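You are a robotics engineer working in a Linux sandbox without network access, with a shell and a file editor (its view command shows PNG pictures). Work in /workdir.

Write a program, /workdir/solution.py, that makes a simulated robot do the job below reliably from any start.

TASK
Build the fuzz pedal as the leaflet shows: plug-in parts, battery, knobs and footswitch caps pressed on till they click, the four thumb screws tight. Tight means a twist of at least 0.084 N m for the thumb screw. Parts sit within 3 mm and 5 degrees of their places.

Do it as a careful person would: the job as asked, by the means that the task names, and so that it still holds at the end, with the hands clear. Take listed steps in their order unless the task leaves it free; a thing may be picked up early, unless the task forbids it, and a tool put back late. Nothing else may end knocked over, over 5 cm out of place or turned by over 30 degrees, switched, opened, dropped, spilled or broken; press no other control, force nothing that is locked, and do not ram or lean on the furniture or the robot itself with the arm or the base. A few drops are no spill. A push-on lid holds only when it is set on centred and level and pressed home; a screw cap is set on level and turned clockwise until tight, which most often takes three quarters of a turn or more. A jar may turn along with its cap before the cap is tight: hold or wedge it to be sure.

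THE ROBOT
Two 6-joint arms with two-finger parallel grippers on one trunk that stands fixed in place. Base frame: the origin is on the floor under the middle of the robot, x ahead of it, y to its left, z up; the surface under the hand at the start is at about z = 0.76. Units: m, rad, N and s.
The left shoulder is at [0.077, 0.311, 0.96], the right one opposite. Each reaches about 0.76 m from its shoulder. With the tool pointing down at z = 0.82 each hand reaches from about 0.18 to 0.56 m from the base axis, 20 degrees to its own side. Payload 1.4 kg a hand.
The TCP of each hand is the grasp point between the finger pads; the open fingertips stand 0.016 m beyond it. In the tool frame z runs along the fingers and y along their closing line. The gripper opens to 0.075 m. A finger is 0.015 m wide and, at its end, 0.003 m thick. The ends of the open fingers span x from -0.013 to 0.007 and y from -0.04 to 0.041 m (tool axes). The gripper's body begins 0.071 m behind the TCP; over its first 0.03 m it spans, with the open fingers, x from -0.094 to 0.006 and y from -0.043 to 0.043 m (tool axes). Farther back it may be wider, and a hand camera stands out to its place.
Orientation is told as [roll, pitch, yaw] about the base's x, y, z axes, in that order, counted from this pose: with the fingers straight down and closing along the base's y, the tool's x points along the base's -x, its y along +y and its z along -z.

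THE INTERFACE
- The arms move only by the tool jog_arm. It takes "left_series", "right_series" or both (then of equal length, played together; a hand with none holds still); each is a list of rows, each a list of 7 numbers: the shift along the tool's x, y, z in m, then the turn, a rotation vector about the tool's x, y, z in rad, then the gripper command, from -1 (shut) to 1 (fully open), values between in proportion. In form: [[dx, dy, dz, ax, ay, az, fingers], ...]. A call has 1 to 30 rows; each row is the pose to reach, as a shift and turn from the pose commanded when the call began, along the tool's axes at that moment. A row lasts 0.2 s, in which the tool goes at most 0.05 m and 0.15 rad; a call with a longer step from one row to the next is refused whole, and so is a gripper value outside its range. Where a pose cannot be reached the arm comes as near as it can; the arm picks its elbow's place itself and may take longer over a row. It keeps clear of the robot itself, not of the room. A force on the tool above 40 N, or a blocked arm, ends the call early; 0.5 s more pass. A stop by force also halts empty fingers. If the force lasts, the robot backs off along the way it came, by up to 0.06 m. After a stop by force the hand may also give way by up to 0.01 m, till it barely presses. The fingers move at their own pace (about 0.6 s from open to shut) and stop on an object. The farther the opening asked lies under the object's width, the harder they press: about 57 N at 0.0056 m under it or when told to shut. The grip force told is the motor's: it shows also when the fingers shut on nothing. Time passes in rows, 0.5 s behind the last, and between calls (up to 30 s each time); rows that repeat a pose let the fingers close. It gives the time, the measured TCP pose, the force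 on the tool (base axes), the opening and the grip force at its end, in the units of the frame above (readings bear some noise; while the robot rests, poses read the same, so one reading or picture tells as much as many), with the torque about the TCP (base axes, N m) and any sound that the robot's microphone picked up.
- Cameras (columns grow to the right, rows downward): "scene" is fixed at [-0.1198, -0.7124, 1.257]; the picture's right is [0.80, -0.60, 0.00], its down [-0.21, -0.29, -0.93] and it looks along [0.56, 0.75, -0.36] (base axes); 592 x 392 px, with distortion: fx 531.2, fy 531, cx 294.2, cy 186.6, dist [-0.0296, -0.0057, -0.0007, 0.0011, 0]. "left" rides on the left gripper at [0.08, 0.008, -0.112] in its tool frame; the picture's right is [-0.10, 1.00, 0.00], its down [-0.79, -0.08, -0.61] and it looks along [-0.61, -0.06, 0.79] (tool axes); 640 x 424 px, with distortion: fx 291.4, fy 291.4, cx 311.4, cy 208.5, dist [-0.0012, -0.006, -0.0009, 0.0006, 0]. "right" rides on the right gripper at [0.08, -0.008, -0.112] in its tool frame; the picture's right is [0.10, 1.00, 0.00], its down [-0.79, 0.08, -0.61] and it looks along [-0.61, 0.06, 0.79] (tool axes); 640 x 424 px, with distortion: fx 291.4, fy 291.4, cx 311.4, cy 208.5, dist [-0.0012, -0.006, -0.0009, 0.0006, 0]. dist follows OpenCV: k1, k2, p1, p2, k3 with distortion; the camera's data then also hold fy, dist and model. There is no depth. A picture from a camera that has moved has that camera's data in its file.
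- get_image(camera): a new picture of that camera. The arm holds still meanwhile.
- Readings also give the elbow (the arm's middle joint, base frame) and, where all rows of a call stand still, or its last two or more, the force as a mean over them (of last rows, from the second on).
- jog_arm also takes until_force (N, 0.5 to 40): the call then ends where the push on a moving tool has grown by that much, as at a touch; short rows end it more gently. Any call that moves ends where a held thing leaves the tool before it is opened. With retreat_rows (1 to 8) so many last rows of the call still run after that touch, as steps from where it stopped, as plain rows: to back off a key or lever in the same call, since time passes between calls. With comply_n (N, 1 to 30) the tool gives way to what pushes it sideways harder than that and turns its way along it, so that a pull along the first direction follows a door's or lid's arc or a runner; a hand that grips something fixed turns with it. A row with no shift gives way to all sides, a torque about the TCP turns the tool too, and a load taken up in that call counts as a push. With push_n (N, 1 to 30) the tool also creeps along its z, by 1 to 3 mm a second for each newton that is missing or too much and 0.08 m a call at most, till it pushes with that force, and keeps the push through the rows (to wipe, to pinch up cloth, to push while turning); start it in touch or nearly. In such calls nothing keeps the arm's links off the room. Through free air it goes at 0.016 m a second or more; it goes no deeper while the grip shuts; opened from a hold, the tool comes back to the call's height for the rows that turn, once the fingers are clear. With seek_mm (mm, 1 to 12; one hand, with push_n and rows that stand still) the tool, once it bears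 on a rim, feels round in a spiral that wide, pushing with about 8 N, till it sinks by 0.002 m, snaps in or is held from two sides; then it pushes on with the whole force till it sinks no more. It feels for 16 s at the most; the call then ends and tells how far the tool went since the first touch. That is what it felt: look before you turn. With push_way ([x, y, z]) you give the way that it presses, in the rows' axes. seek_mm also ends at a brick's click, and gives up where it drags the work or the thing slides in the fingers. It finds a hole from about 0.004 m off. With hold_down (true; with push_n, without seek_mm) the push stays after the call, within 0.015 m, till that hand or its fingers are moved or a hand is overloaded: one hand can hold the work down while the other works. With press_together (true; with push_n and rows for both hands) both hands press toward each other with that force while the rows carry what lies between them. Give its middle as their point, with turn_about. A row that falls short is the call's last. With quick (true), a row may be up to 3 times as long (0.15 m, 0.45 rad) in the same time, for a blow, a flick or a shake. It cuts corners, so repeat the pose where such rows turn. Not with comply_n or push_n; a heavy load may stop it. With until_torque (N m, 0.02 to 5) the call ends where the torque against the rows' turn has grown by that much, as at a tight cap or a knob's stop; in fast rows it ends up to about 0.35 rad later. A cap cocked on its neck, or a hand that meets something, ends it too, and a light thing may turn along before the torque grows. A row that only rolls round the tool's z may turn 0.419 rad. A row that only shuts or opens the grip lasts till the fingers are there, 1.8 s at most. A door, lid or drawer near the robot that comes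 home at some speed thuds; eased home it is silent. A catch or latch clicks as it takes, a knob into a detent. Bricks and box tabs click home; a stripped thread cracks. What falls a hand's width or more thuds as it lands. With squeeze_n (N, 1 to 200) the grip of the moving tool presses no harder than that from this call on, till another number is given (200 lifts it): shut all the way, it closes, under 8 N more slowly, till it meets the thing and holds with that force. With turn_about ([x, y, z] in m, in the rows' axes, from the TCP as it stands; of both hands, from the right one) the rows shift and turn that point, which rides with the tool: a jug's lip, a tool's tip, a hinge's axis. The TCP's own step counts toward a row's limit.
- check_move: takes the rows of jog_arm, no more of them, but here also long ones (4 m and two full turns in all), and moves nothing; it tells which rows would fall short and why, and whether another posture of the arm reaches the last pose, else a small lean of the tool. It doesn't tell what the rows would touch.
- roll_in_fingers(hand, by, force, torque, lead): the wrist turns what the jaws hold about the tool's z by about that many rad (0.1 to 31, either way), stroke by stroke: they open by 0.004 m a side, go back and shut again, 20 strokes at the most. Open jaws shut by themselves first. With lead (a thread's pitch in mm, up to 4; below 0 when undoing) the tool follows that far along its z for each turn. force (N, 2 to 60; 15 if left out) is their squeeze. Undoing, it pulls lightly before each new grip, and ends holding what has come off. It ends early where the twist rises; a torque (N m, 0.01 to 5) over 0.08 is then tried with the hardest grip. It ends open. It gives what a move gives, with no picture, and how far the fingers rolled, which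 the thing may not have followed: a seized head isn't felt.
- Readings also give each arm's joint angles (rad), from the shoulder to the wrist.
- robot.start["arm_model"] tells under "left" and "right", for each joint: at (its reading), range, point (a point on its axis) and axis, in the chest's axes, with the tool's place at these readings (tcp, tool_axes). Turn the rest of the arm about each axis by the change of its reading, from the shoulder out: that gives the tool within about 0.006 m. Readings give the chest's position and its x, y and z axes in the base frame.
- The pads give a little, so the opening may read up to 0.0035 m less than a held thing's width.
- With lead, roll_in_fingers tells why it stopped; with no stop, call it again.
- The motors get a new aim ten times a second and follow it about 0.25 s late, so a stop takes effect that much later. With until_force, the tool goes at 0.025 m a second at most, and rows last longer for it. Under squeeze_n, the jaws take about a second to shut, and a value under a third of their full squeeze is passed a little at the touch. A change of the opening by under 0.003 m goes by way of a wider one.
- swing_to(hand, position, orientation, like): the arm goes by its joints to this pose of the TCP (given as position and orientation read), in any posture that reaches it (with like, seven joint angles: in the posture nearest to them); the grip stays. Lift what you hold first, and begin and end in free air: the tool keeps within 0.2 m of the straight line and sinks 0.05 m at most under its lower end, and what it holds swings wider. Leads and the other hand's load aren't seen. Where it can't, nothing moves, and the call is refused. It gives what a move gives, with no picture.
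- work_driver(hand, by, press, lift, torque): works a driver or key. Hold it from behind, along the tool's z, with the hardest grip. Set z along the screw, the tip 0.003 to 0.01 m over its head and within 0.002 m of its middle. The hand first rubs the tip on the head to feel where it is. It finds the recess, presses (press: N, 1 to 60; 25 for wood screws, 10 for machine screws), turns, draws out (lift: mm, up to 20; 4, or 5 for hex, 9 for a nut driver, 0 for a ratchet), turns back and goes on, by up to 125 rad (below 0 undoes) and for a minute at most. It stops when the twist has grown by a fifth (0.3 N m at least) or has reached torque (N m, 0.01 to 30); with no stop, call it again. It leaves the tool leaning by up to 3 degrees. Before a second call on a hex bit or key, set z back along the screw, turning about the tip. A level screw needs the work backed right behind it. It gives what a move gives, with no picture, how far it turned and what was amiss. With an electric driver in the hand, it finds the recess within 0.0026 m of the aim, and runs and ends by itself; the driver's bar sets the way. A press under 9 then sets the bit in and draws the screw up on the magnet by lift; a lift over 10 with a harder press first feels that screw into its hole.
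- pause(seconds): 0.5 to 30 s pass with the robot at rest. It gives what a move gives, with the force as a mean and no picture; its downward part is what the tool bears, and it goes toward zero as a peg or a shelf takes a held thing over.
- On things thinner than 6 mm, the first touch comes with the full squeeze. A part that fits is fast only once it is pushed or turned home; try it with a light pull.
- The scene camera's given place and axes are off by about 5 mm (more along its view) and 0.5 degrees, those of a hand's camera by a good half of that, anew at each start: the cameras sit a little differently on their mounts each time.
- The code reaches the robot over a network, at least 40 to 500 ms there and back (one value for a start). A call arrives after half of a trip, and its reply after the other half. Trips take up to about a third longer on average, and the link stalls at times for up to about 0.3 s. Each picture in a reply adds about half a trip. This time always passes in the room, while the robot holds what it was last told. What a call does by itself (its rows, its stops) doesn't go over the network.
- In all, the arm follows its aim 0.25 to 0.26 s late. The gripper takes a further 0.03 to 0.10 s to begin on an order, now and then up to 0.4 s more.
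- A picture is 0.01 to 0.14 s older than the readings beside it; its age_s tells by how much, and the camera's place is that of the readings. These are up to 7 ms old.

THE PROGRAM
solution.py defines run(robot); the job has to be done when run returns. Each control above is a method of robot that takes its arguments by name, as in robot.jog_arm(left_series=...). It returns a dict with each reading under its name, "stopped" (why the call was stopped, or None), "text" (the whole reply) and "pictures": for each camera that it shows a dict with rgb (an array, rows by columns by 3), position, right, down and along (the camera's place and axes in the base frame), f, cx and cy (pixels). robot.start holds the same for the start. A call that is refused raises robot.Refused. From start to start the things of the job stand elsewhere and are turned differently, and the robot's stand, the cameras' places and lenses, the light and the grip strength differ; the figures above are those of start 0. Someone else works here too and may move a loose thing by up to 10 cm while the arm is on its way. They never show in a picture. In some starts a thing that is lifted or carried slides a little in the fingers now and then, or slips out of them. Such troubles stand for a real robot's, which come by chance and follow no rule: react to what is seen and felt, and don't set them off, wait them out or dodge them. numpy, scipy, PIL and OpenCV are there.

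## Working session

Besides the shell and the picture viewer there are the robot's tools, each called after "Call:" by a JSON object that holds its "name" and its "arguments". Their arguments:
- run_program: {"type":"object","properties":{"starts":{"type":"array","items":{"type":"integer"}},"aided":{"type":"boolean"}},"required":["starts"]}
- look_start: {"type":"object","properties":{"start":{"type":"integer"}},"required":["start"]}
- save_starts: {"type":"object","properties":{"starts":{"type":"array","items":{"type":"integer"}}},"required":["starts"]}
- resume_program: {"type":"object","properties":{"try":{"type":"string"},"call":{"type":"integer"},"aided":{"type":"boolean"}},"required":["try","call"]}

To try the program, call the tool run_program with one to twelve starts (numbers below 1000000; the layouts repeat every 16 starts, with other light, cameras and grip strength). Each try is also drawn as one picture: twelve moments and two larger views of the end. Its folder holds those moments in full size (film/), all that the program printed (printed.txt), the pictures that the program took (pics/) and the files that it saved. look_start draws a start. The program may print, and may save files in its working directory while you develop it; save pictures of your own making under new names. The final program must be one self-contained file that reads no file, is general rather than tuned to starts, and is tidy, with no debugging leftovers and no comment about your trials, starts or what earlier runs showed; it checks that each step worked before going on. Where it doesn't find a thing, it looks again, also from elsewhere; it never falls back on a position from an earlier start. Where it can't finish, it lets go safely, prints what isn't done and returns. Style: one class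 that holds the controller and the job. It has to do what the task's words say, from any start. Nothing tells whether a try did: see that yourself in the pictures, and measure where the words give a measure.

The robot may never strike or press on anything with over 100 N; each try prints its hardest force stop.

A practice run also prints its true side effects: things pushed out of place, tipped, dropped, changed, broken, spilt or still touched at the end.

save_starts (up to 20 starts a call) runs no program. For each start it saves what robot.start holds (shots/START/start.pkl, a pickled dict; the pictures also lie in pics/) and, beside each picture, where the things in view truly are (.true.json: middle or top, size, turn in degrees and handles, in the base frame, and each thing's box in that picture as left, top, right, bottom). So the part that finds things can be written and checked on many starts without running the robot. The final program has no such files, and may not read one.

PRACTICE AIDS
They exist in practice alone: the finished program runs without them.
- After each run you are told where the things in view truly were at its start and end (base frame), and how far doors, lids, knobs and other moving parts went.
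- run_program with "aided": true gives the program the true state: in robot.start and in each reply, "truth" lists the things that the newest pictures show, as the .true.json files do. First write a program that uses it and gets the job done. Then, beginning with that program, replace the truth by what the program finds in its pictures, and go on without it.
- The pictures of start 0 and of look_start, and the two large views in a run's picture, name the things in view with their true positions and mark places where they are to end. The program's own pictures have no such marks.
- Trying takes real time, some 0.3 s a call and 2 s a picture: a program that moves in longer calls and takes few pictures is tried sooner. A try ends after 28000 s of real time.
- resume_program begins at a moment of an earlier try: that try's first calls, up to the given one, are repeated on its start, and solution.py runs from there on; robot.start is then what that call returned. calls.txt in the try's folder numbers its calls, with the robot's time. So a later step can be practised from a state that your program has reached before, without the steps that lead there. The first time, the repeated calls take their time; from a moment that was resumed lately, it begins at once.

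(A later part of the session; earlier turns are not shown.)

```bash
cd /workdir; python3 - <<'E'
import sys; sys.path.insert(0,'dev')
from runner import *
import glob,re
for d,i in (('015_start1',214),('015_start2',134),('017_start2',199),('018_start1',472),('018_start2',514),('018_start2',571),('019_start10',213),('019_start10',215),('019_start10',217)):
    c=read_calls('runs/'+d); n,k,r=c[i]; s='left' if 'left_series' in k else 'right'
    T=PedalBuilder.read_pose(r,s); arm=make_arm(c[0][2],s); q=joints_for(arm,T)
    print(d,i,s,'q',q,'tcp',T[:3,3],'cam',apply(T,(0.08,0,-0.112)),'wrist',arm_points(arm,q)[-1],'fore',arm_points(arm,q)[-2],'body',apply(T,(-0.094,0,-0.08)),'row',np.round(k[s+'_series'][-1],3))
from truth import truth
for S in range(16):
    print(S,[(t['name'][:5],round(t['tilt']),np.round(t['centre'],3).tolist()) for t in truth(S) if t['name'] in('screw','knob','cap') and (t['tilt']>3 or t['name']=='screw' and t['centre'][2]<0.7955)],[(t['name'][:5],round(t['tilt'])) for t in truth(S) if t['name'] not in('screw','knob','cap') and t['tilt']>3])
E
```

```text
015_start1 214 left q [-0.91  0.51  1.81  0.31 -0.35 -0.64] tcp [ 0.34 -0.01  0.79] cam [0.21 0.02 0.84] wrist [0.29 0.01 0.95] fore [0.26 0.04 1.02] body [ 0.37 -0.01  0.91] row [ 0.02  0.01  0.   -0.03  0.07  0.02 -1.  ]
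015_start2 134 left q [-0.98  0.62  1.63  0.39 -0.29 -0.39] tcp [ 0.34 -0.05  0.79] cam [0.22 0.01 0.84] wrist [ 0.29 -0.04  0.95] fore [ 0.27 -0.01  1.02] body [ 0.36 -0.08  0.9 ] row [ 0.03  0.01  0.01 -0.02  0.08  0.02 -1.  ]
017_start2 199 left q [-0.9   0.47  1.88  0.37 -0.51 -0.73] tcp [0.34 0.03 0.79] cam [0.21 0.04 0.83] wrist [0.28 0.03 0.95] fore [0.26 0.05 1.02] body [0.37 0.03 0.91] row [ 0.02  0.01  0.   -0.02  0.06  0.03 -1.  ]
018_start1 472 left q [-1.25  0.82  1.02  1.31  0.03  1.34] tcp [ 0.23 -0.11  0.83] cam [ 0.31 -0.07  0.94] wrist [ 0.2  -0.13  1.  ] fore [ 0.2  -0.13  1.07] body [ 0.16 -0.16  0.91] row [ 0.   -0.    0.1   0.03  0.01 -0.    1.  ]
018_start2 514 left q [-0.57  0.19  2.21  0.54 -0.32 -0.72] tcp [0.29 0.18 0.79] cam [0.18 0.15 0.87] wrist [0.27 0.16 0.96] fore [0.26 0.17 1.03] body [0.35 0.18 0.9 ] row [ 0.01 -0.01  0.01  0.02  0.01  0.02 -1.  ]
018_start2 571 left q [-0.21 -0.02  2.51  0.04  0.17 -0.53] tcp [0.32 0.19 0.81] cam [0.19 0.2  0.87] wrist [0.27 0.26 0.96] fore [0.22 0.26 1.02] body [0.35 0.25 0.92] row [ 0.04  0.04  0.06 -0.01  0.02 -0.01  1.  ]
019_start10 213 left q [-0.99  0.48  2.01  0.07 -0.69 -0.74] tcp [0.34 0.02 0.79] cam [0.21 0.02 0.8 ] wrist [0.24 0.02 0.93] fore [0.22 0.05 0.99] body [0.34 0.02 0.92] row [ 0.02  0.01  0.   -0.01  0.06  0.04 -1.  ]
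019_start10 215 left q [-0.98  0.48  2.02  0.06 -0.69 -0.74] tcp [0.34 0.02 0.79] cam [0.21 0.02 0.8 ] wrist [0.24 0.02 0.93] fore [0.22 0.06 0.99] body [0.34 0.02 0.92] row [ 0.06  0.04 -0.   -0.06  0.2   0.14 -1.  ]
019_start10 217 left q [-0.98  0.48  2.02  0.06 -0.69 -0.74] tcp [0.34 0.02 0.79] cam [0.21 0.02 0.8 ] wrist [0.24 0.02 0.93] fore [0.22 0.06 0.99] body [0.34 0.02 0.91] row [ 0.08  0.04 -0.01 -0.07  0.25  0.17 -1.  ]
0 [('screw', 0, [0.465, -0.253, 0.795])] [('chip', 69), ('batte', 16)]
1 [('screw', 0, [0.475, -0.133, 0.795]), ('screw', 0, [0.465, -0.177, 0.795])] []
2 [] []
3 [('screw', 0, [0.463, -0.221, 0.795])] [('capac', 90)]
4 [('screw', 0, [0.503, -0.152, 0.795]), ('screw', 0, [0.497, -0.224, 0.795]), ('screw', 0, [0.49, -0.277, 0.795])] []
5 [] []
6 [('screw', 0, [0.474, -0.258, 0.795])] [('chip', 69), ('relay', 8)]
7 [] []
8 [('screw', 0, [0.467, -0.206, 0.795])] [('chip', 69)]
9 [] [('trans', 90)]
10 [('screw', 0, [0.467, -0.227, 0.795])] [('trans', 90), ('chip', 69), ('relay', 90)]
11 [] []
12 [] []
13 [('screw', 0, [0.476, -0.178, 0.795]), ('screw', 0, [0.46, -0.215, 0.795]), ('screw', 0, [0.461, -0.3, 0.795])] [('batte', 12)]
14 [('screw', 0, [0.465, -0.202, 0.795])] [('capac', 67)]
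15 [('screw', 0, [0.476, -0.208, 0.795])] [('trans', 14), ('capac', 90)]
```

```bash
cd /workdir; ls runs/019_start9/*.pkl | tr '\n' ' '; cat > dev/t20.py <<'E'
from runner import *
c=read_calls('/workdir/runs/019_start9'); b=thaw('/workdir/runs/019_start9/ck302.pkl')
ims=[]
for i,(n,k,r) in enumerate(c):
    if n=='get_image' and (238<i<=246 or 260<i<=268 or 304<i<=310):
        p=unpack(r)['pictures']['left']; v=make_view(p)
        x0,y0=260,150
        im=(255*(np.clip(v.rgb[110:250,230:400,::-1],0,255)/255)**0.7).astype(np.uint8)[::-1,::-1]
        ims.append(cv2.resize(im,None,fx=2.4,fy=2.4,interpolation=cv2.INTER_CUBIC))
tile(ims,4,'/workdir/v/t20a.png')
E
cd dev; python3 t20.py
```

```text
runs/019_start9/calls.pkl runs/019_start9/ck113.pkl runs/019_start9/ck150.pkl runs/019_start9/ck187.pkl runs/019_start9/ck238.pkl runs/019_start9/ck302.pkl runs/019_start9/ck334.pkl runs/019_start9/ck376.pkl runs/019_start9/ck43.pkl runs/019_start9/ck79.pkl 
```

View /workdir/v/t20a.png

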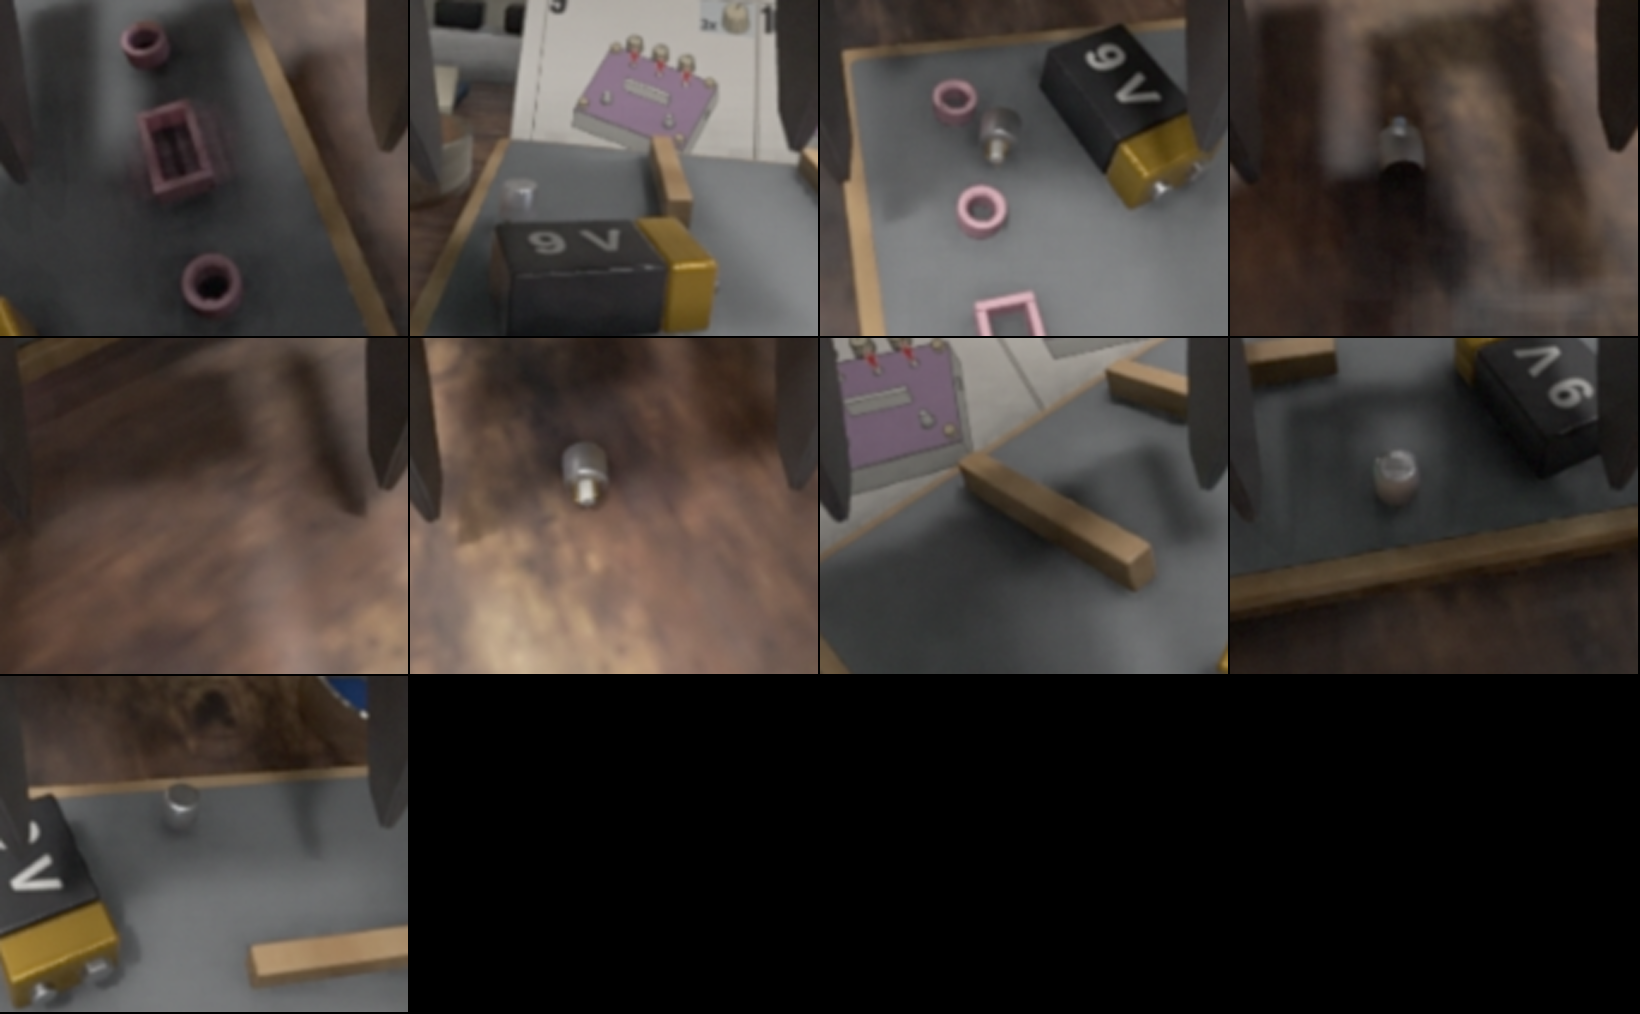

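```bash
cd /workdir/dev; cat > rp.py <<'E'
"""replays a logged run from a checkpoint and stops at the n-th call"""
from runner import *
def upto(run,ck,stop,action):
    r=Replay(f'/workdir/runs/{run}'); r.n=ck; r.calls=r.calls[:stop+1]; b=thaw(f'/workdir/runs/{run}/ck{ck}.pkl',r)
    try: action(b)
    except Done as e: pass
    return b
E
cat > t20.py <<'E'
from rp import *
P=PedalBuilder; c0=P.candidates; keep=[]
def cand(b,t,views,*a):
    r=c0(b,t,views,*a)
    if b.robot.n>=268: freeze(b,'/workdir/cache/tr9.pkl'); keep.append((t,views,r)); raise Done()
    return r
P.candidates=cand
b=upto('019_start9',238,268,lambda b:b.install(b.left,b.inner[5]))
t,views,r=keep[0]; print('guess',ps(t.pose),'table',ps(b.table.pose))
for f in r[:12]: print(round(f.merit,1),round(f.support,2),round(f.tinted,2),ps(f.pose),np.round(f.pose[:3,2],2),round(b.likeliness(t,f.pose),1))
ims=[]
for f in (r[0],next(f for f in r if tilt_of(f.pose)>1)):
    t.pose=f.pose; ims+=[overlay(b,v,[t],8,'auto',0.6,pad=10) for v in views]
tile(ims,3,'/workdir/v/t20b.png')
E
python3 t20.py
```

```text
guess [369.41 199.64 762.51] yaw 136.1 tilt 90.0 table [450.    -0.01 758.34] yaw -0.0 tilt 0.3
11.2 0.3 0.57 [372.86 209.36 757.02] yaw -3.7 tilt 0.5 [ 0.   -0.01  1.  ] 1.4
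11.1 0.27 0.59 [369.98 200.3  763.26] yaw 77.6 tilt 89.6 [0.33 0.95 0.01] 0.0
11.0 0.26 0.58 [370.04 200.3  764.31] yaw -92.0 tilt 91.4 [ 0.31  0.95 -0.02] 0.0
10.8 0.27 0.59 [369.75 200.34 763.9 ] yaw 64.9 tilt 89.9 [0.33 0.94 0.  ] 0.0
10.8 0.26 0.6 [369.66 200.32 763.7 ] yaw 96.7 tilt 88.3 [0.35 0.94 0.03] 0.0
5.4 0.22 0.49 [372.89 208.79 772.3 ] yaw 1.0 tilt 177.2 [-0.03  0.04 -1.  ] 0.0
4.0 0.22 0.56 [372.91 209.03 773.59] yaw -3.6 tilt 179.5 [-0.    0.01 -1.  ] -1.3
2.5 0.24 0.6 [382.83 206.79 767.68] yaw -17.2 tilt 92.8 [-0.97  0.22 -0.05] -9.0
-26.0 0.34 0.59 [372.42 209.25 754.71] yaw -3.9 tilt 2.9 [0.05 0.   1.  ] -66.0
```

View /workdir/v/t20b.png

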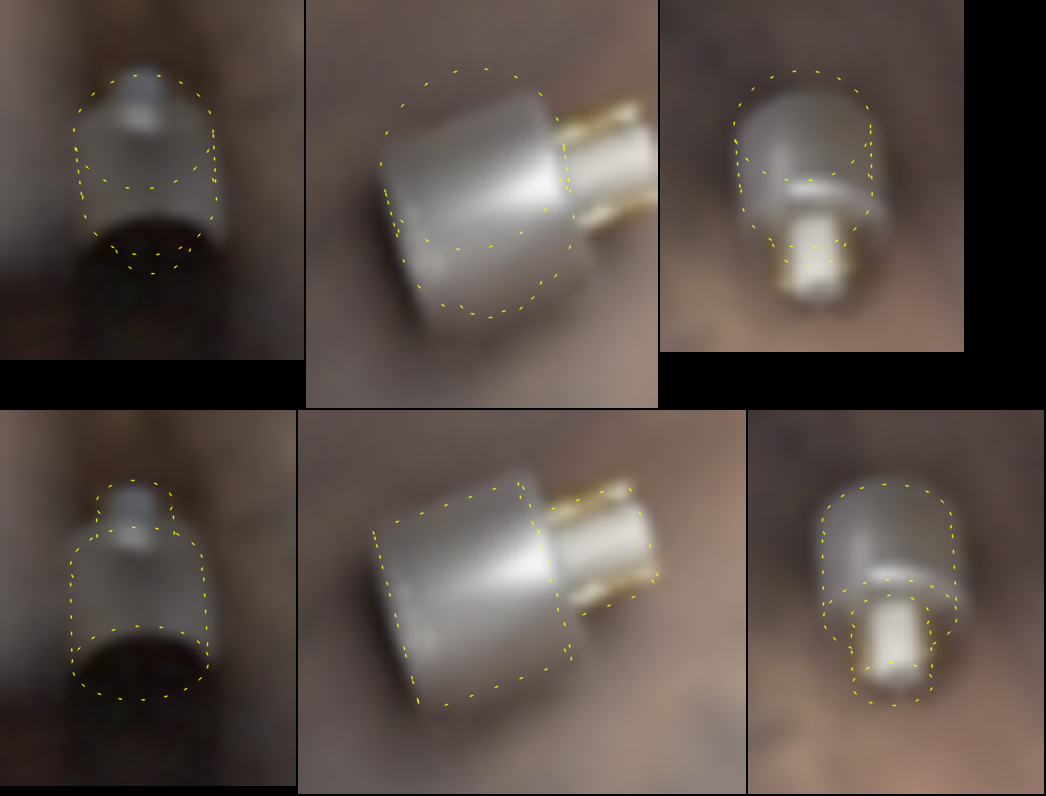

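```bash
cd /workdir; ls; wc -l src/*; cat dev/build.py
```

```text
cache
dev
pics
runs
shots
solution.py
src
src_bak_018
src_bak_020
start0
v
  283 src/a_geom.py
  169 src/b_sight.py
   43 src/c_const.py
  161 src/c_kit.py
  234 src/d_belief.py
  179 src/e_find.py
  142 src/f_move.py
  254 src/g_handle.py
  212 src/h_job.py
 1677 total
import glob,os,sys,types
ORDER=['a_geom','b_sight','c_const','c_kit','d_belief','e_find','f_move','g_handle','h_job']
def text(): return ''.join(open(f'/workdir/src/{n}.py').read() for n in ORDER if os.path.exists(f'/workdir/src/{n}.py'))
def load():
    m=types.ModuleType('prog'); sys.modules['prog']=m
    for_tb=f'/tmp/prog_{os.getpid()}.py'; t=text(); open(for_tb,'w').write(t)
    exec(compile(t,for_tb,'exec'),m.__dict__); return m
if __name__=='__main__': open('/workdir/solution.py','w').write(text())
```

```bash
cd /workdir; cat src/a_geom.py src/b_sight.py src/c_const.py
```

```text
"""Builds the fuzz pedal with the two arms, guided by the hand cameras."""
import functools
import itertools
from types import SimpleNamespace as Record

import cv2
import numpy as np
from scipy.spatial import ConvexHull
from scipy.spatial.transform import Rotation

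MM = 0.001
DEG = np.pi / 180
UP = np.array([0.0, 0.0, 1.0])
TOOL_DOWN = np.diag([-1.0, 1.0, -1.0])


# ---------------------------------------------------------------- geometry
# A pose is a 4 x 4 matrix; a step is a shift and a rotation vector, six numbers in all.

def turn(vector):
    return Rotation.from_rotvec(np.array(vector, float)).as_matrix()


def turn_of(matrix):
    return Rotation.from_matrix(matrix).as_rotvec()


def about_z(angle):
    return turn(np.multiply.outer(angle, UP))


def about_y(angle):
    return turn(np.multiply.outer(angle, [0, 1, 0]))


def unit(vector):
    return vector / (np.linalg.norm(vector, axis=-1, keepdims=True) + 1e-12)


def ramp(value, low, high):
    return np.clip((value - low) / (high - low), 0, 1)


def wrap(angle, period=2 * np.pi):
    return (angle + period / 2) % period - period / 2


def frame(position=(0, 0, 0), rotation=np.eye(3)):
    pose = np.zeros(np.broadcast_shapes(np.shape(position)[:-1], np.shape(rotation)[:-2]) + (4, 4))
    pose[..., :3, :3], pose[..., :3, 3], pose[..., 3, 3] = rotation, position, 1
    return pose


def inverse(pose):
    return np.linalg.inv(pose)


def apply(pose, points):
    return np.asarray(points) @ pose[:3, :3].T + pose[:3, 3]


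def shifted(pose, shift):
    return frame(pose[..., :3, 3] + shift, pose[..., :3, :3])


def nudged(pose, step):
    """The pose shifted by step[:3] and turned about its own origin by step[3:]."""
    return frame(pose[:3, 3] + step[..., :3], turn(step[..., 3:]) @ pose[:3, :3])


def step_between(start, end):
    return np.r_[end[:3, 3] - start[:3, 3], turn_of(end[:3, :3] @ start[:3, :3].T)]


def yaw_of(pose):
    return np.arctan2(pose[1, 0], pose[0, 0])


def tilt_of(pose):
    return np.arccos(np.clip(pose[2, 2], -1, 1))


def leaning(yaw, lean):
    """The tool's axes when its fingers point down and lean toward the heading yaw."""
    return about_z(yaw) @ about_y(-np.asarray(lean)) @ TOOL_DOWN


def carried(lever=(0, 0, 0), axes=np.eye(3)):
    """How a step, given along the axes, moves a frame that rides at the lever's end."""
    x, y, z = lever
    jacobian = np.zeros((6, 6))
    jacobian[:3, :3] = jacobian[3:, 3:] = axes
    jacobian[:3, 3:] = np.array([[0, z, -y], [-z, 0, x], [y, -x, 0]]) @ axes
    return jacobian


def doubt(across, height, tilt, yaw):
    """The covariance of a step, from spreads in millimetres and degrees."""
    return np.diag(np.square([across * MM, across * MM, height * MM, tilt * DEG, tilt * DEG, yaw * DEG]))


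# ---------------------------------------------------------------- shapes
# A shape is made of convex solids, which hide and block things, and of marks: points on its
# edges, each with its direction, the signed radius if it is on a cylinder's flank, and the
# edge's length if that is straight. Sizes in mm.

def line(start, end, spacing=3.0):
    start, end = np.array(start, float), np.array(end, float)
    length = np.linalg.norm(end - start)
    count = int(np.clip(length / spacing + 0.37, 2, 24))
    return [Record(marks=[[*(start + (end - start) * (k + 1) / (count + 1)), *unit(end - start), 0, length]
                          for k in range(count)])]


def path(*corners, spacing=3.0):
    return sum((line(a, b, spacing) for a, b in zip(corners, corners[1:])), [])


def rect(x, y, half_x, half_y, z):
    return path(*[(x + a * half_x, y + b * half_y, z) for a, b in ((1, 1), (-1, 1), (-1, -1), (1, -1), (1, 1))])


def circle(x, y, radius, z):
    angles = np.linspace(0, 2 * np.pi, 10 if radius < 3.7 else 18, endpoint=False)
    return [Record(marks=[[x + radius * np.cos(a), y + radius * np.sin(a), z, -np.sin(a), np.cos(a), 0, 0, 0]
                          for a in angles])]


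def solid(corners, colour=None):
    return [Record(corners=np.array(corners, float), colour=colour)]


def block(x, y, half_x, half_y, low, high, colour=None):
    return solid(list(itertools.product((x - half_x, x + half_x), (y - half_y, y + half_y), (low, high))), colour)


def peg(x, y, radius, low, high, colour=None, top_radius=None):
    angles = np.linspace(0, 2 * np.pi, 12, endpoint=False)
    return solid([(x + r * np.cos(a), y + r * np.sin(a), z)
                  for r, z in ((radius, low), (top_radius or radius, high)) for a in angles], colour)


def box(x, y, half_x, half_y, low, high, colour=None, foot=True):
    parts = block(x, y, half_x, half_y, low, high, colour) + rect(x, y, half_x, half_y, high)
    if high - low > 2.7:
        for a, b in itertools.product((x - half_x, x + half_x), (y - half_y, y + half_y)):
            parts += line((a, b, low), (a, b, high), 2.0)
    return parts + (rect(x, y, half_x, half_y, low) if foot else [])


def cylinder(x, y, radius, low, high, colour=None, foot=True, top_radius=None):
    top_radius = top_radius or radius
    flanks = [[x, y, low + (high - low) * share, 0, 0, 1, side * (radius + (top_radius - radius) * share), 0]
              for share in np.linspace(0, 1, 5 if high - low < 7.3 else 7)[1:-1] for side in (-1, 1)]
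    return (peg(x, y, radius, low, high, colour, top_radius) + [Record(marks=flanks)]
            + circle(x, y, top_radius, high) + (circle(x, y, radius, low) if foot else []))


def make_shape(parts):
    marks = np.array([mark for part in parts for mark in getattr(part, "marks", [])], float).reshape(-1, 8)
    solids = [part for part in parts if hasattr(part, "corners")]
    corners = [part.corners * MM for part in solids]
    planes = np.tile([0.0, 0, 0, -1], (14, len(solids), 1))
    skin = []
    for index, points in enumerate(corners):
        hull = ConvexHull(points)
        faces = np.unique(hull.equations.round(6) + 0.0, axis=0)[:14]
        planes[:len(faces), index] = faces
        touching = np.abs(points @ faces[:, :3].T + faces[:, 3]) < 0.01 * MM
        for a, b in zip(*np.nonzero(np.triu(touching.astype(int) @ touching.T >= 2, 1))):
            count = min(int(np.linalg.norm(points[a] - points[b]) / (3 * MM)) + 2, 26)
            skin.append(np.linspace(points[a], points[b], count))
    every = np.vstack(corners)
    return Record(points=marks[:, :3] * MM, ways=marks[:, 3:6], radii=marks[:, 6] * MM,
                  bold=(marks[:, 7] > 62) | (marks[:, 7] < 62).all(), corners=corners,
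                  planes=planes.astype(np.float32), skin=np.unique(np.vstack(skin).round(4), axis=0),
                  colours=[part.colour for part in solids], low=every.min(0), high=every.max(0),
                  middle=(every.min(0) + every.max(0)) / 2, reach=np.linalg.norm(np.ptp(every, axis=0)) / 2)


def heights_over(shape, points):
    """For each face of each of the shape's solids, the height of each point over it."""
    faces = shape.planes.reshape(-1, 4)
    return (faces[:, :3] @ points.T.astype(np.float32) + faces[:, 3:]).reshape(*shape.planes.shape[:2], -1)


def hidden_by(shape, points, eye, margin=-0.15 * MM):
    """Which of the points the shape, grown by the margin, hides from the eye (all in the shape's frame)."""
    heights = heights_over(shape, np.vstack([eye, points])) - np.float32(margin)
    heights = heights[:, ~(heights > 0).all(2).any(0)]
    rate = heights[..., :1] - heights[..., 1:] + np.float32(1e-9)
    cut = -heights[..., 1:] / rate
    return (np.where(rate < 0, cut, 0).max(0) < np.where(rate >= 0, cut, 1).min(0)).any(0)


def clearance(shape, points, enough):
    """About how far the nearest of the points (in the shape's frame) is from the shape."""
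    near = points[((points > shape.low - enough) & (points < shape.high + enough)).all(1)]
    return min(heights_over(shape, near).max(0).min(), enough) if len(near) else enough


def gap_between(first, first_pose, second, second_pose, enough):
    relative = inverse(first_pose) @ second_pose
    if np.linalg.norm(apply(relative, second.middle) - first.middle) > first.reach + second.reach + enough:
        return enough
    return min(clearance(first, apply(relative, second.skin), enough),
               clearance(second, apply(inverse(relative), first.skin), enough))


# ---------------------------------------------------------------- arms
# Joints, as counted here: azimuth, three pitches, the wrist's sideways tilt and its roll.

def make_arm(start, side):
    model = start["arm_model"][side]
    at, limits, points, axes = (np.array(model[key])[[0, 1, 3, 4, 5, 6]] for key in ("at", "range", "point", "axis"))
    points = points + start["chest position"]
    tool = frame(np.add(model["tcp"], start["chest position"]), turn(turn_of(np.array(model["tool_axes"]).T)))
    wrist = points[4] + axes[4] * ((points[5] - points[4]) @ axes[4])
    arm = Record(base=np.r_[points[0, :2], points[1, 2]], offset=np.linalg.norm(points[1, :2] - points[0, :2]),
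                 links=np.linalg.norm(np.diff([*points[1:4], wrist], axis=0), axis=1),
                 wrist=apply(inverse(tool), wrist))
    joints = joints_for(arm, tool)
    signs = np.sign((arm_axes(arm, joints)[1] * axes).sum(1))
    arm.limits = np.sort(joints[:, None] + signs[:, None] * (limits - at[:, None]), axis=1)
    return arm


def arm_points(arm, joints):
    """Shoulder, elbow, the forearm's end and the wrist."""
    out = about_z(joints[..., 0])[..., 0]
    points = [arm.base + out * arm.offset]
    for length, pitch in zip(arm.links, np.cumsum(joints[..., 1:4], -1).T):
        points.append(points[-1] + length * (out * np.sin(pitch)[..., None] + UP * np.cos(pitch)[..., None]))
    return points


def tool_pose(arm, joints):
    angles = np.stack([joints[..., 1:4].sum(-1), joints[..., 4], joints[..., 5]], -1)
    rotation = about_z(joints[..., 0]) @ Rotation.from_euler("YXZ", angles).as_matrix()
    return frame(arm_points(arm, joints)[-1] - rotation @ arm.wrist, rotation)


def joints_for(arm, pose):
    """The joints that give the tool this pose; where it is out of reach, the elbow comes out straight."""
    wrist = pose[..., :3, 3] + pose[..., :3, :3] @ arm.wrist - arm.base
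    azimuth = np.arctan2(wrist[..., 1], wrist[..., 0])
    local = about_z(-azimuth) @ pose[..., :3, :3]
    pitch = np.arctan2(local[..., 0, 2], local[..., 2, 2]) % (2 * np.pi)
    upper, fore, last = arm.links
    out = np.hypot(wrist[..., 0], wrist[..., 1]) - arm.offset - last * np.sin(pitch)
    up = wrist[..., 2] - last * np.cos(pitch)
    elbow = np.arccos(np.clip((out ** 2 + up ** 2 - upper ** 2 - fore ** 2) / (2 * upper * fore), -1, 1))
    shoulder = np.arctan2(out, up) - np.arctan2(fore * np.sin(elbow), upper + fore * np.cos(elbow))
    return np.stack([azimuth, shoulder, elbow, pitch - shoulder - elbow,
                     -np.arcsin(np.clip(local[..., 1, 2], -1, 1)), np.arctan2(local[..., 1, 0], local[..., 1, 1])], -1)


def joint_room(arm, joints):
    """The least angle left to a joint's stop; a nearly straight elbow counts as one."""
    room = np.minimum(joints - arm.limits[:, 0], arm.limits[:, 1] - joints)
    return np.minimum(room.min(-1), joints[..., 2] - 0.4)


def arm_axes(arm, joints):
    """A point on each joint's axis, and that axis."""
    points = arm_points(arm, joints)
    plane = about_z(joints[0])
    axes = [UP, *[plane[:, 1]] * 3, (plane @ about_y(joints[1:4].sum()))[:, 0], tool_pose(arm, joints)[:3, 2]]
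    return np.array([arm.base, *points, points[-1]]), np.array(axes)


def arm_jacobian(arm, joints, point):
    points, axes = arm_axes(arm, joints)
    return np.vstack([np.cross(axes, point - points).T, axes.T])


def gravity_loads(arm, joints):
    """Roughly the torque (N m) that the arm's weight puts on each joint."""
    points, axes = arm_axes(arm, joints)
    middles = np.array([*(points[1:3] + points[2:4]) / 2, points[3], points[4],
                        apply(tool_pose(arm, joints), (-0.04, 0, -0.1))])
    torques = np.cross(middles - points[:, None], -9.8 * np.outer([1.4, 0.9, 0.45, 0.4, 0.7], UP))
    return np.triu((torques * axes[:, None]).sum(2), -1).sum(1)


# ---------------------------------------------------------------- pictures

def make_view(picture):
    """A picture without lens distortion, with the camera's pose as it was read and a field of edge directions."""
    matrix = np.array([[picture["f"], 0, picture["cx"]], [0, picture.get("fy", picture["f"]), picture["cy"]], [0, 0, 1]])
    rgb = cv2.undistort(np.ascontiguousarray(picture["rgb"]), matrix, np.array(picture.get("dist", [0.0] * 5), float))
    rgb = cv2.GaussianBlur(rgb.astype(np.float32), (0, 0), 0.6)
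    down, across = np.gradient(np.sqrt(rgb + 8), axis=(0, 1))
    strongest = cv2.dilate((across ** 2 + down ** 2).sum(2), np.ones((3, 3)))[..., None]
    field = np.dstack([(across ** 2 - down ** 2).sum(2), 2 * (across * down).sum(2)]) / (strongest + 0.01)
    field = cv2.GaussianBlur(1.5 * field, (0, 0), 0.7)
    axes = turn(turn_of(np.array([picture["right"], picture["down"], picture["along"]]).T))
    return Record(name="view", rgb=rgb, fields={0: field}, focal=np.diag(matrix)[:2], centre=matrix[:2, 2],
                  size=np.array(rgb.shape[1::-1]), read=frame(picture["position"], axes))


def edge_field(view, blur):
    level = min((0, 1.5, 3, 6), key=lambda each: abs(each - blur))
    if level not in view.fields:
        view.fields[level] = cv2.GaussianBlur(view.fields[0], (0, 0), level) * np.float32(1 + level / 4)
    return view.fields[level]


def project(view, points):
    local = (np.asarray(points) - view.pose[:3, 3]) @ view.pose[:3, :3]
    return local[..., :2] / np.maximum(local[..., 2:], 1e-3) * view.focal + view.centre


def inside(view, pixels, margin=4):
    return ((pixels > margin) & (pixels < view.size - 1 - margin)).all(-1)


def sample(image, pixels):
    """The image's values at the pixels, which come as an array of rows by columns by 2."""
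    return cv2.remap(image, np.clip(pixels, -9, 9999).astype(np.float32), None, cv2.INTER_LINEAR)


def painted(view, shape, pose):
    """For each pixel the number of the shape's solid that it shows, or 0."""
    labels = np.zeros(view.size[::-1], np.uint8)
    solids = [apply(pose, corners) - view.pose[:3, 3] for corners in shape.corners]
    for index in np.argsort([-np.linalg.norm(points.mean(0)) for points in solids]):
        if (solids[index] @ view.pose[:3, 2]).min() > 0.005:
            outline = cv2.convexHull((project(view, solids[index] + view.pose[:3, 3]) * 8).astype(np.int32))
            cv2.fillConvexPoly(labels, outline, int(index) + 1, shift=3)
    return labels


def silhouette(view, shape, pose, grow, colour=None):
    """A mask of the pixels that the shape's solids cover, or those of them that have this colour."""
    part = Record(corners=[corners for corners, each in zip(shape.corners, shape.colours) if colour in (None, each)])
    return cv2.dilate(painted(view, part, pose), np.ones((2 * grow + 1,) * 2, np.uint8)) > 0


def tint(view, colour):
    """How surely each pixel has this colour, from 0 to 1."""
    if colour not in view.tints:
        logs = np.log(view.rgb + 8)
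        hue = np.dstack([logs[..., 0] - logs[..., 1], logs[..., 2] - logs[..., 1]])
        if colour in HUES:
            wanted, least, width = np.array(HUES[colour][:2]), *HUES[colour][2:]
            along = hue @ wanted / (wanted @ wanted)
            stray = hue @ (unit(wanted)[::-1] * [1, -1]) / np.maximum(along, 0.6) / width
            sureness = ramp(along, least - 0.15, least + 0.15) * np.exp(-0.5 * stray ** 4)
        else:
            grey = view.rgb.mean(2)
            around = cv2.medianBlur(grey[::4, ::4].astype(np.uint8), 11 if colour == "silver" else 21)
            light = np.log((grey + 8) / (cv2.resize(around, tuple(view.size)) + 8.0))
            rough = cv2.morphologyEx(light, cv2.MORPH_GRADIENT, np.ones((5, 5))) * ramp(light, -0.6, -0.3)
            thin = cv2.blur(cv2.morphologyEx(light, cv2.MORPH_TOPHAT, np.ones((9, 9))), (3, 3))
            sureness = {"black": ramp(-light, 0.25, 0.6), "cream": ramp(light, 0.25, 0.55), "pins": ramp(thin, 0.08, 0.35),
                        "silver": ramp(light, 0.06, 0.3), "sheen": ramp(np.maximum(light, rough), 0.1, 0.35)}[colour]
            sureness *= 1 - ramp(np.linalg.norm(hue, axis=2), 0.22, 0.42)
        view.tints[colour] = sureness.astype(np.float32)
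    return view.tints[colour]


def seen_marks(view, shape, pose, blockers, bold=False, margin=4, index=None):
    """The shape's marks in sight, or those on its long edges: places, pixels and normals in the picture."""
    eye = view.pose[:3, 3]
    sight = unit(shape.points - apply(inverse(pose), eye))
    points = apply(pose, shape.points + unit(sight[:, [1, 0, 2]] * [-1, 1, 0]) * shape.radii[:, None])
    if index is None:
        index = np.nonzero(inside(view, project(view, points), margin) & ((points - eye) @ view.pose[:3, 2] > 0.02)
                           & (np.abs((sight * shape.ways).sum(1)) < 0.98) & (shape.bold | (not bold)))[0]
        for other, other_pose, grown in [(shape, pose, -0.3 * MM), *blockers]:
            back = inverse(other_pose)
            index = index[~hidden_by(other, apply(back, points[index]), apply(back, eye), grown)]
    pixels, ahead = project(view, [points[index], points[index] + shape.ways[index] @ pose[:3, :3].T * MM])
    return Record(view=view, index=index, points=points[index], pixels=pixels, normals=unit((ahead - pixels)[:, ::-1] * [1, -1]))


def lone_share(marks):
    """How much of a stretch of edge each mark has to itself in the picture."""
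    return 1 / np.exp(-np.square(marks.pixels[:, None] - marks.pixels).sum(2) / 9).sum(1)


def mark_jacobian(marks, origin):
    """Pixels that each mark moves along its normal per step of its shape about the origin."""
    view = marks.view
    local = (marks.points - view.pose[:3, 3]) @ view.pose[:3, :3]
    flat = marks.normals * view.focal / local[:, 2:]
    push = np.c_[flat, -(flat * local[:, :2]).sum(1) / local[:, 2]] @ view.pose[:3, :3].T
    return np.c_[push, np.cross(marks.points - origin, push)]


def edge_agreement(marks, origin, steps, blur):
    """For each step of the shape and each mark, how well an edge runs there: 1 at best, 0 by chance."""
    view, (x, y) = marks.view, marks.normals.T
    moves = np.concatenate([np.broadcast_to(np.eye(3)[:, None], (3, len(x), 3)),
                            np.cross(np.eye(3)[:, None], marks.points - origin), [marks.points - view.pose[:3, 3]]])
    lens = view.pose[:3, :3] @ np.array([[view.focal[0], 0, 0], [0, view.focal[1], 0], [*view.centre, 1]])
    steps = np.c_[steps, np.ones(len(steps))].astype(np.float32)
    u, v, depth = (steps @ (moves @ column).astype(np.float32) for column in lens.T)
    depth = np.maximum(depth, 0.01)
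    found = cv2.remap(edge_field(view, blur), u / depth, v / depth, cv2.INTER_LINEAR)
    return found[..., 0] * (x * x - y * y).astype(np.float32) + found[..., 1] * (2 * x * y).astype(np.float32)


def nearest_edges(marks, spread):
    """For each mark the colour edge that best fits it: its offset in pixels and its weight."""
    steps = np.arange(-int(6 * spread) - 3, int(6 * spread) + 4) / 2
    spots = marks.pixels[:, None] + steps[None, :, None] * marks.normals[:, None]
    colours = sum(sample(marks.view.rgb, spots + side * marks.normals[:, None, ::-1] * [1, -1]) for side in (-1, 0, 1)) / 3
    change = np.linalg.norm(colours[:, 2:] - colours[:, :-2], axis=2) / np.sqrt(colours.mean(axis=(1, 2))[:, None] + 8)
    before, here, after = change[:, :-2], change[:, 1:-1], change[:, 2:]
    peak = (here > before) & (here >= after) & (here > 0.22)
    places = steps[2:-2] + np.where(peak, (before - after) / np.minimum(4 * (before + after - 2 * here), -1e-6), 0)
    merit = np.where(peak, here / (here + 0.7), 0) * np.exp(-0.5 * (places / spread) ** 2)
    best = (np.arange(len(merit)), merit.argmax(1))
    return places[best], merit[best]


def match(sights, shape, start, covariance):
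    """Fits a shape to the edges in the sights (pairs of view and blockers), from a pose known that well."""
    def look(bold=False):
        return [marks for marks in (seen_marks(view, shape, pose, blockers, bold) for view, blockers in sights)
                if len(marks.index) > 2]

    def jacobian():
        return np.vstack([mark_jacobian(marks, pose[:3, 3]) for marks in seen])

    pose, prior = start, np.linalg.inv(covariance)
    seen, spread, random = look(), covariance, np.random.default_rng(0)
    for attempt in range(9):
        play = np.sqrt(((jacobian() @ spread) * jacobian()).sum(1).mean()) if seen else 0
        if play < 0.9:
            break
        seen = play > 3 and look(bold=True) or look()
        steps = random.normal(size=(int(min(300 * play, 2500)), 6)) @ np.linalg.cholesky(spread).T
        steps[0] = 0
        away = steps + step_between(start, pose)
        scores = sum(edge_agreement(marks, pose[:3, 3], steps, play / 3).sum(1) for marks in seen)
        best = steps[np.argsort(((away @ prior) * away).sum(1) / 2 - scores)[:12]]
        pose, spread = nudged(pose, best[0]), spread * 0.12 + (best - best[0]).T @ (best - best[0]) / 30
    for spread in (1.3, 1.0, 0.8, 0.7, None):
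        seen = look() if spread in (1.3, 0.7) else [seen_marks(marks.view, shape, pose, [], index=marks.index) for marks in seen]
        if not seen:
            return Record(pose=pose, count=0, support=0.0, merit=0.0)
        rows = jacobian()
        offsets, weights = np.hstack([nearest_edges(marks, spread or 0.7) for marks in seen])
        information, pull = rows.T @ (rows * weights[:, None]) / 0.3, rows.T @ (weights * offsets) / 0.3
        if spread:
            pose = nudged(pose, np.linalg.solve(information + prior, pull - prior @ step_between(start, pose)))
    agreement = np.hstack([edge_agreement(marks, pose[:3, 3], np.zeros((1, 6)), 0)[0] for marks in seen])
    return Record(pose=pose, information=information, pull=pull, count=len(agreement), support=agreement.mean(),
                  merit=(agreement - 0.2) @ np.hstack([lone_share(marks) for marks in seen]))


TABLE_HEIGHT = 0.76
WIDEST = 0.075
HEADROOM = 0.097
SIGHT_LINE = np.array([-0.55, 0, 0.835])
JOINT_OFFSET = np.array([0.03, 0.02, 0.02, 0.045, 0.04, 0.045])
JOINT_SLACK = np.array([0.9, 0.8, 0.9, 1.0, 0.9, 0.6]) * 1e-3
JOINT_PLAY = np.array([2.85, 0.8, 0.6, 0.1, 0.6, 0.85]) * 1e-3
JOINT_SAG = np.array([0, 1.3, 2.7, 3.5, 3.5, 0]) * 1e-3
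JOINT_SAG_DOUBT = np.array([0.01, 0.6, 1.8, 5, 4, 0.01]) * 1e-3
JOINT_FRICTION = np.array([3.8, 15, 9.5, 7, 5, 6.5]) * 1e-3
JOINT_STIFFNESS = np.array([80.0, 80, 80, 10, 10, 10])
LEAST_JOINT_STEP = np.array([1, 1.2, 2.5, 2.5, 1.5, 2]) * 1e-3
VIEWS_KEPT, ATTEMPTS = 8, 5
FINGER_END = 15.6
MAP_CORNER, MAP_SIZE = np.array([0.1, -0.55]), (700, 1100)
# The room that the gripper is given, sideways and below in mm: least at the fingertips, most at its body.
MARGINS = ((1, 0.4), (2.5, 1.8), (4.5, 4.5), (7, 8))
# The large things, each with its height over the table as the kit is laid out.
DECKS = {"board": 0.038, "panel": 0.0412, "enclosure": 0.002, "parts tray": 0.026, "panel tray": 0.026}
LANDMARKS = ("board", "panel", "enclosure")

# A colour as log(red / green) and log(blue / green), the least share of that, and its width.
HUES = {"green": (-1.05, -0.55, 0.5, 0.3), "purple": (0.8, 0.95, 0.5, 0.3), "blue": (-0.35, 0.6, 0.42, 0.25),
        "orange": (0.63, -0.95, 0.72, 0.16), "gold": (0.29, -0.9, 0.62, 0.13), "red": (1.45, -0.15, 0.55, 0.35)}
# For a colour that shadows or the mat may share: the sureness from which it counts, its cap and its weight.
COLOUR_WORTH = {"black": (0.25, 0.5, 1), "pins": (0.3, 0.9, 2), "silver": (0.1, 1, 0.4)}
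UPRIGHT_BONUS = 3.0
LEAST_MERIT, LEAST_TINTED = 10.0, 0.25
SCREW_PITCH, SCREW_TWIST = 0.7, 0.13
FINGERTIPS = np.array([1, 0, FINGER_END]) * MM
# The space beside a tray's outer edge, where other things stand.
NEIGHBOURS = np.array(list(itertools.product((-0.12, 0.15), (0.112, 0.25), (-0.026, 0.04))))
BENCHES = {"left": (0.36, 0.02), "right": (0.355, -0.085)}
# Where, about the place that it aims at, a part is tried until it goes in.
PECKS = [(0, 0)] * 2 + [radius * MM * about_z(index * 2.4)[:2, 0] for index, radius in enumerate(np.linspace(0.7, 2.2, 10))]
# Looks at a tray: the point aimed at, from its middle, the bearing and the distance.
TRAY_VIEWS = ((-0.03, 0, 0, 0.22), (-0.05, 0.045, -30, 0.17), (0.04, 0.045, -25, 0.17), (0.05, 0, 0, 0.18),
              (0.04, -0.045, 35, 0.17), (-0.05, -0.045, 40, 0.17), (-0.06, 0, 0, 0.17))
# What lies on each hand's side: a plate on a tray, and the small parts.
KIT = {"left": ("board", "parts tray", "battery", "relay", "capacitor", "capacitor", "chip", "transistor", "transistor"),
       "right": ("panel", "panel tray", "cap", "cap", "knob", "knob", "knob", "screw", "screw", "screw", "screw")}
```

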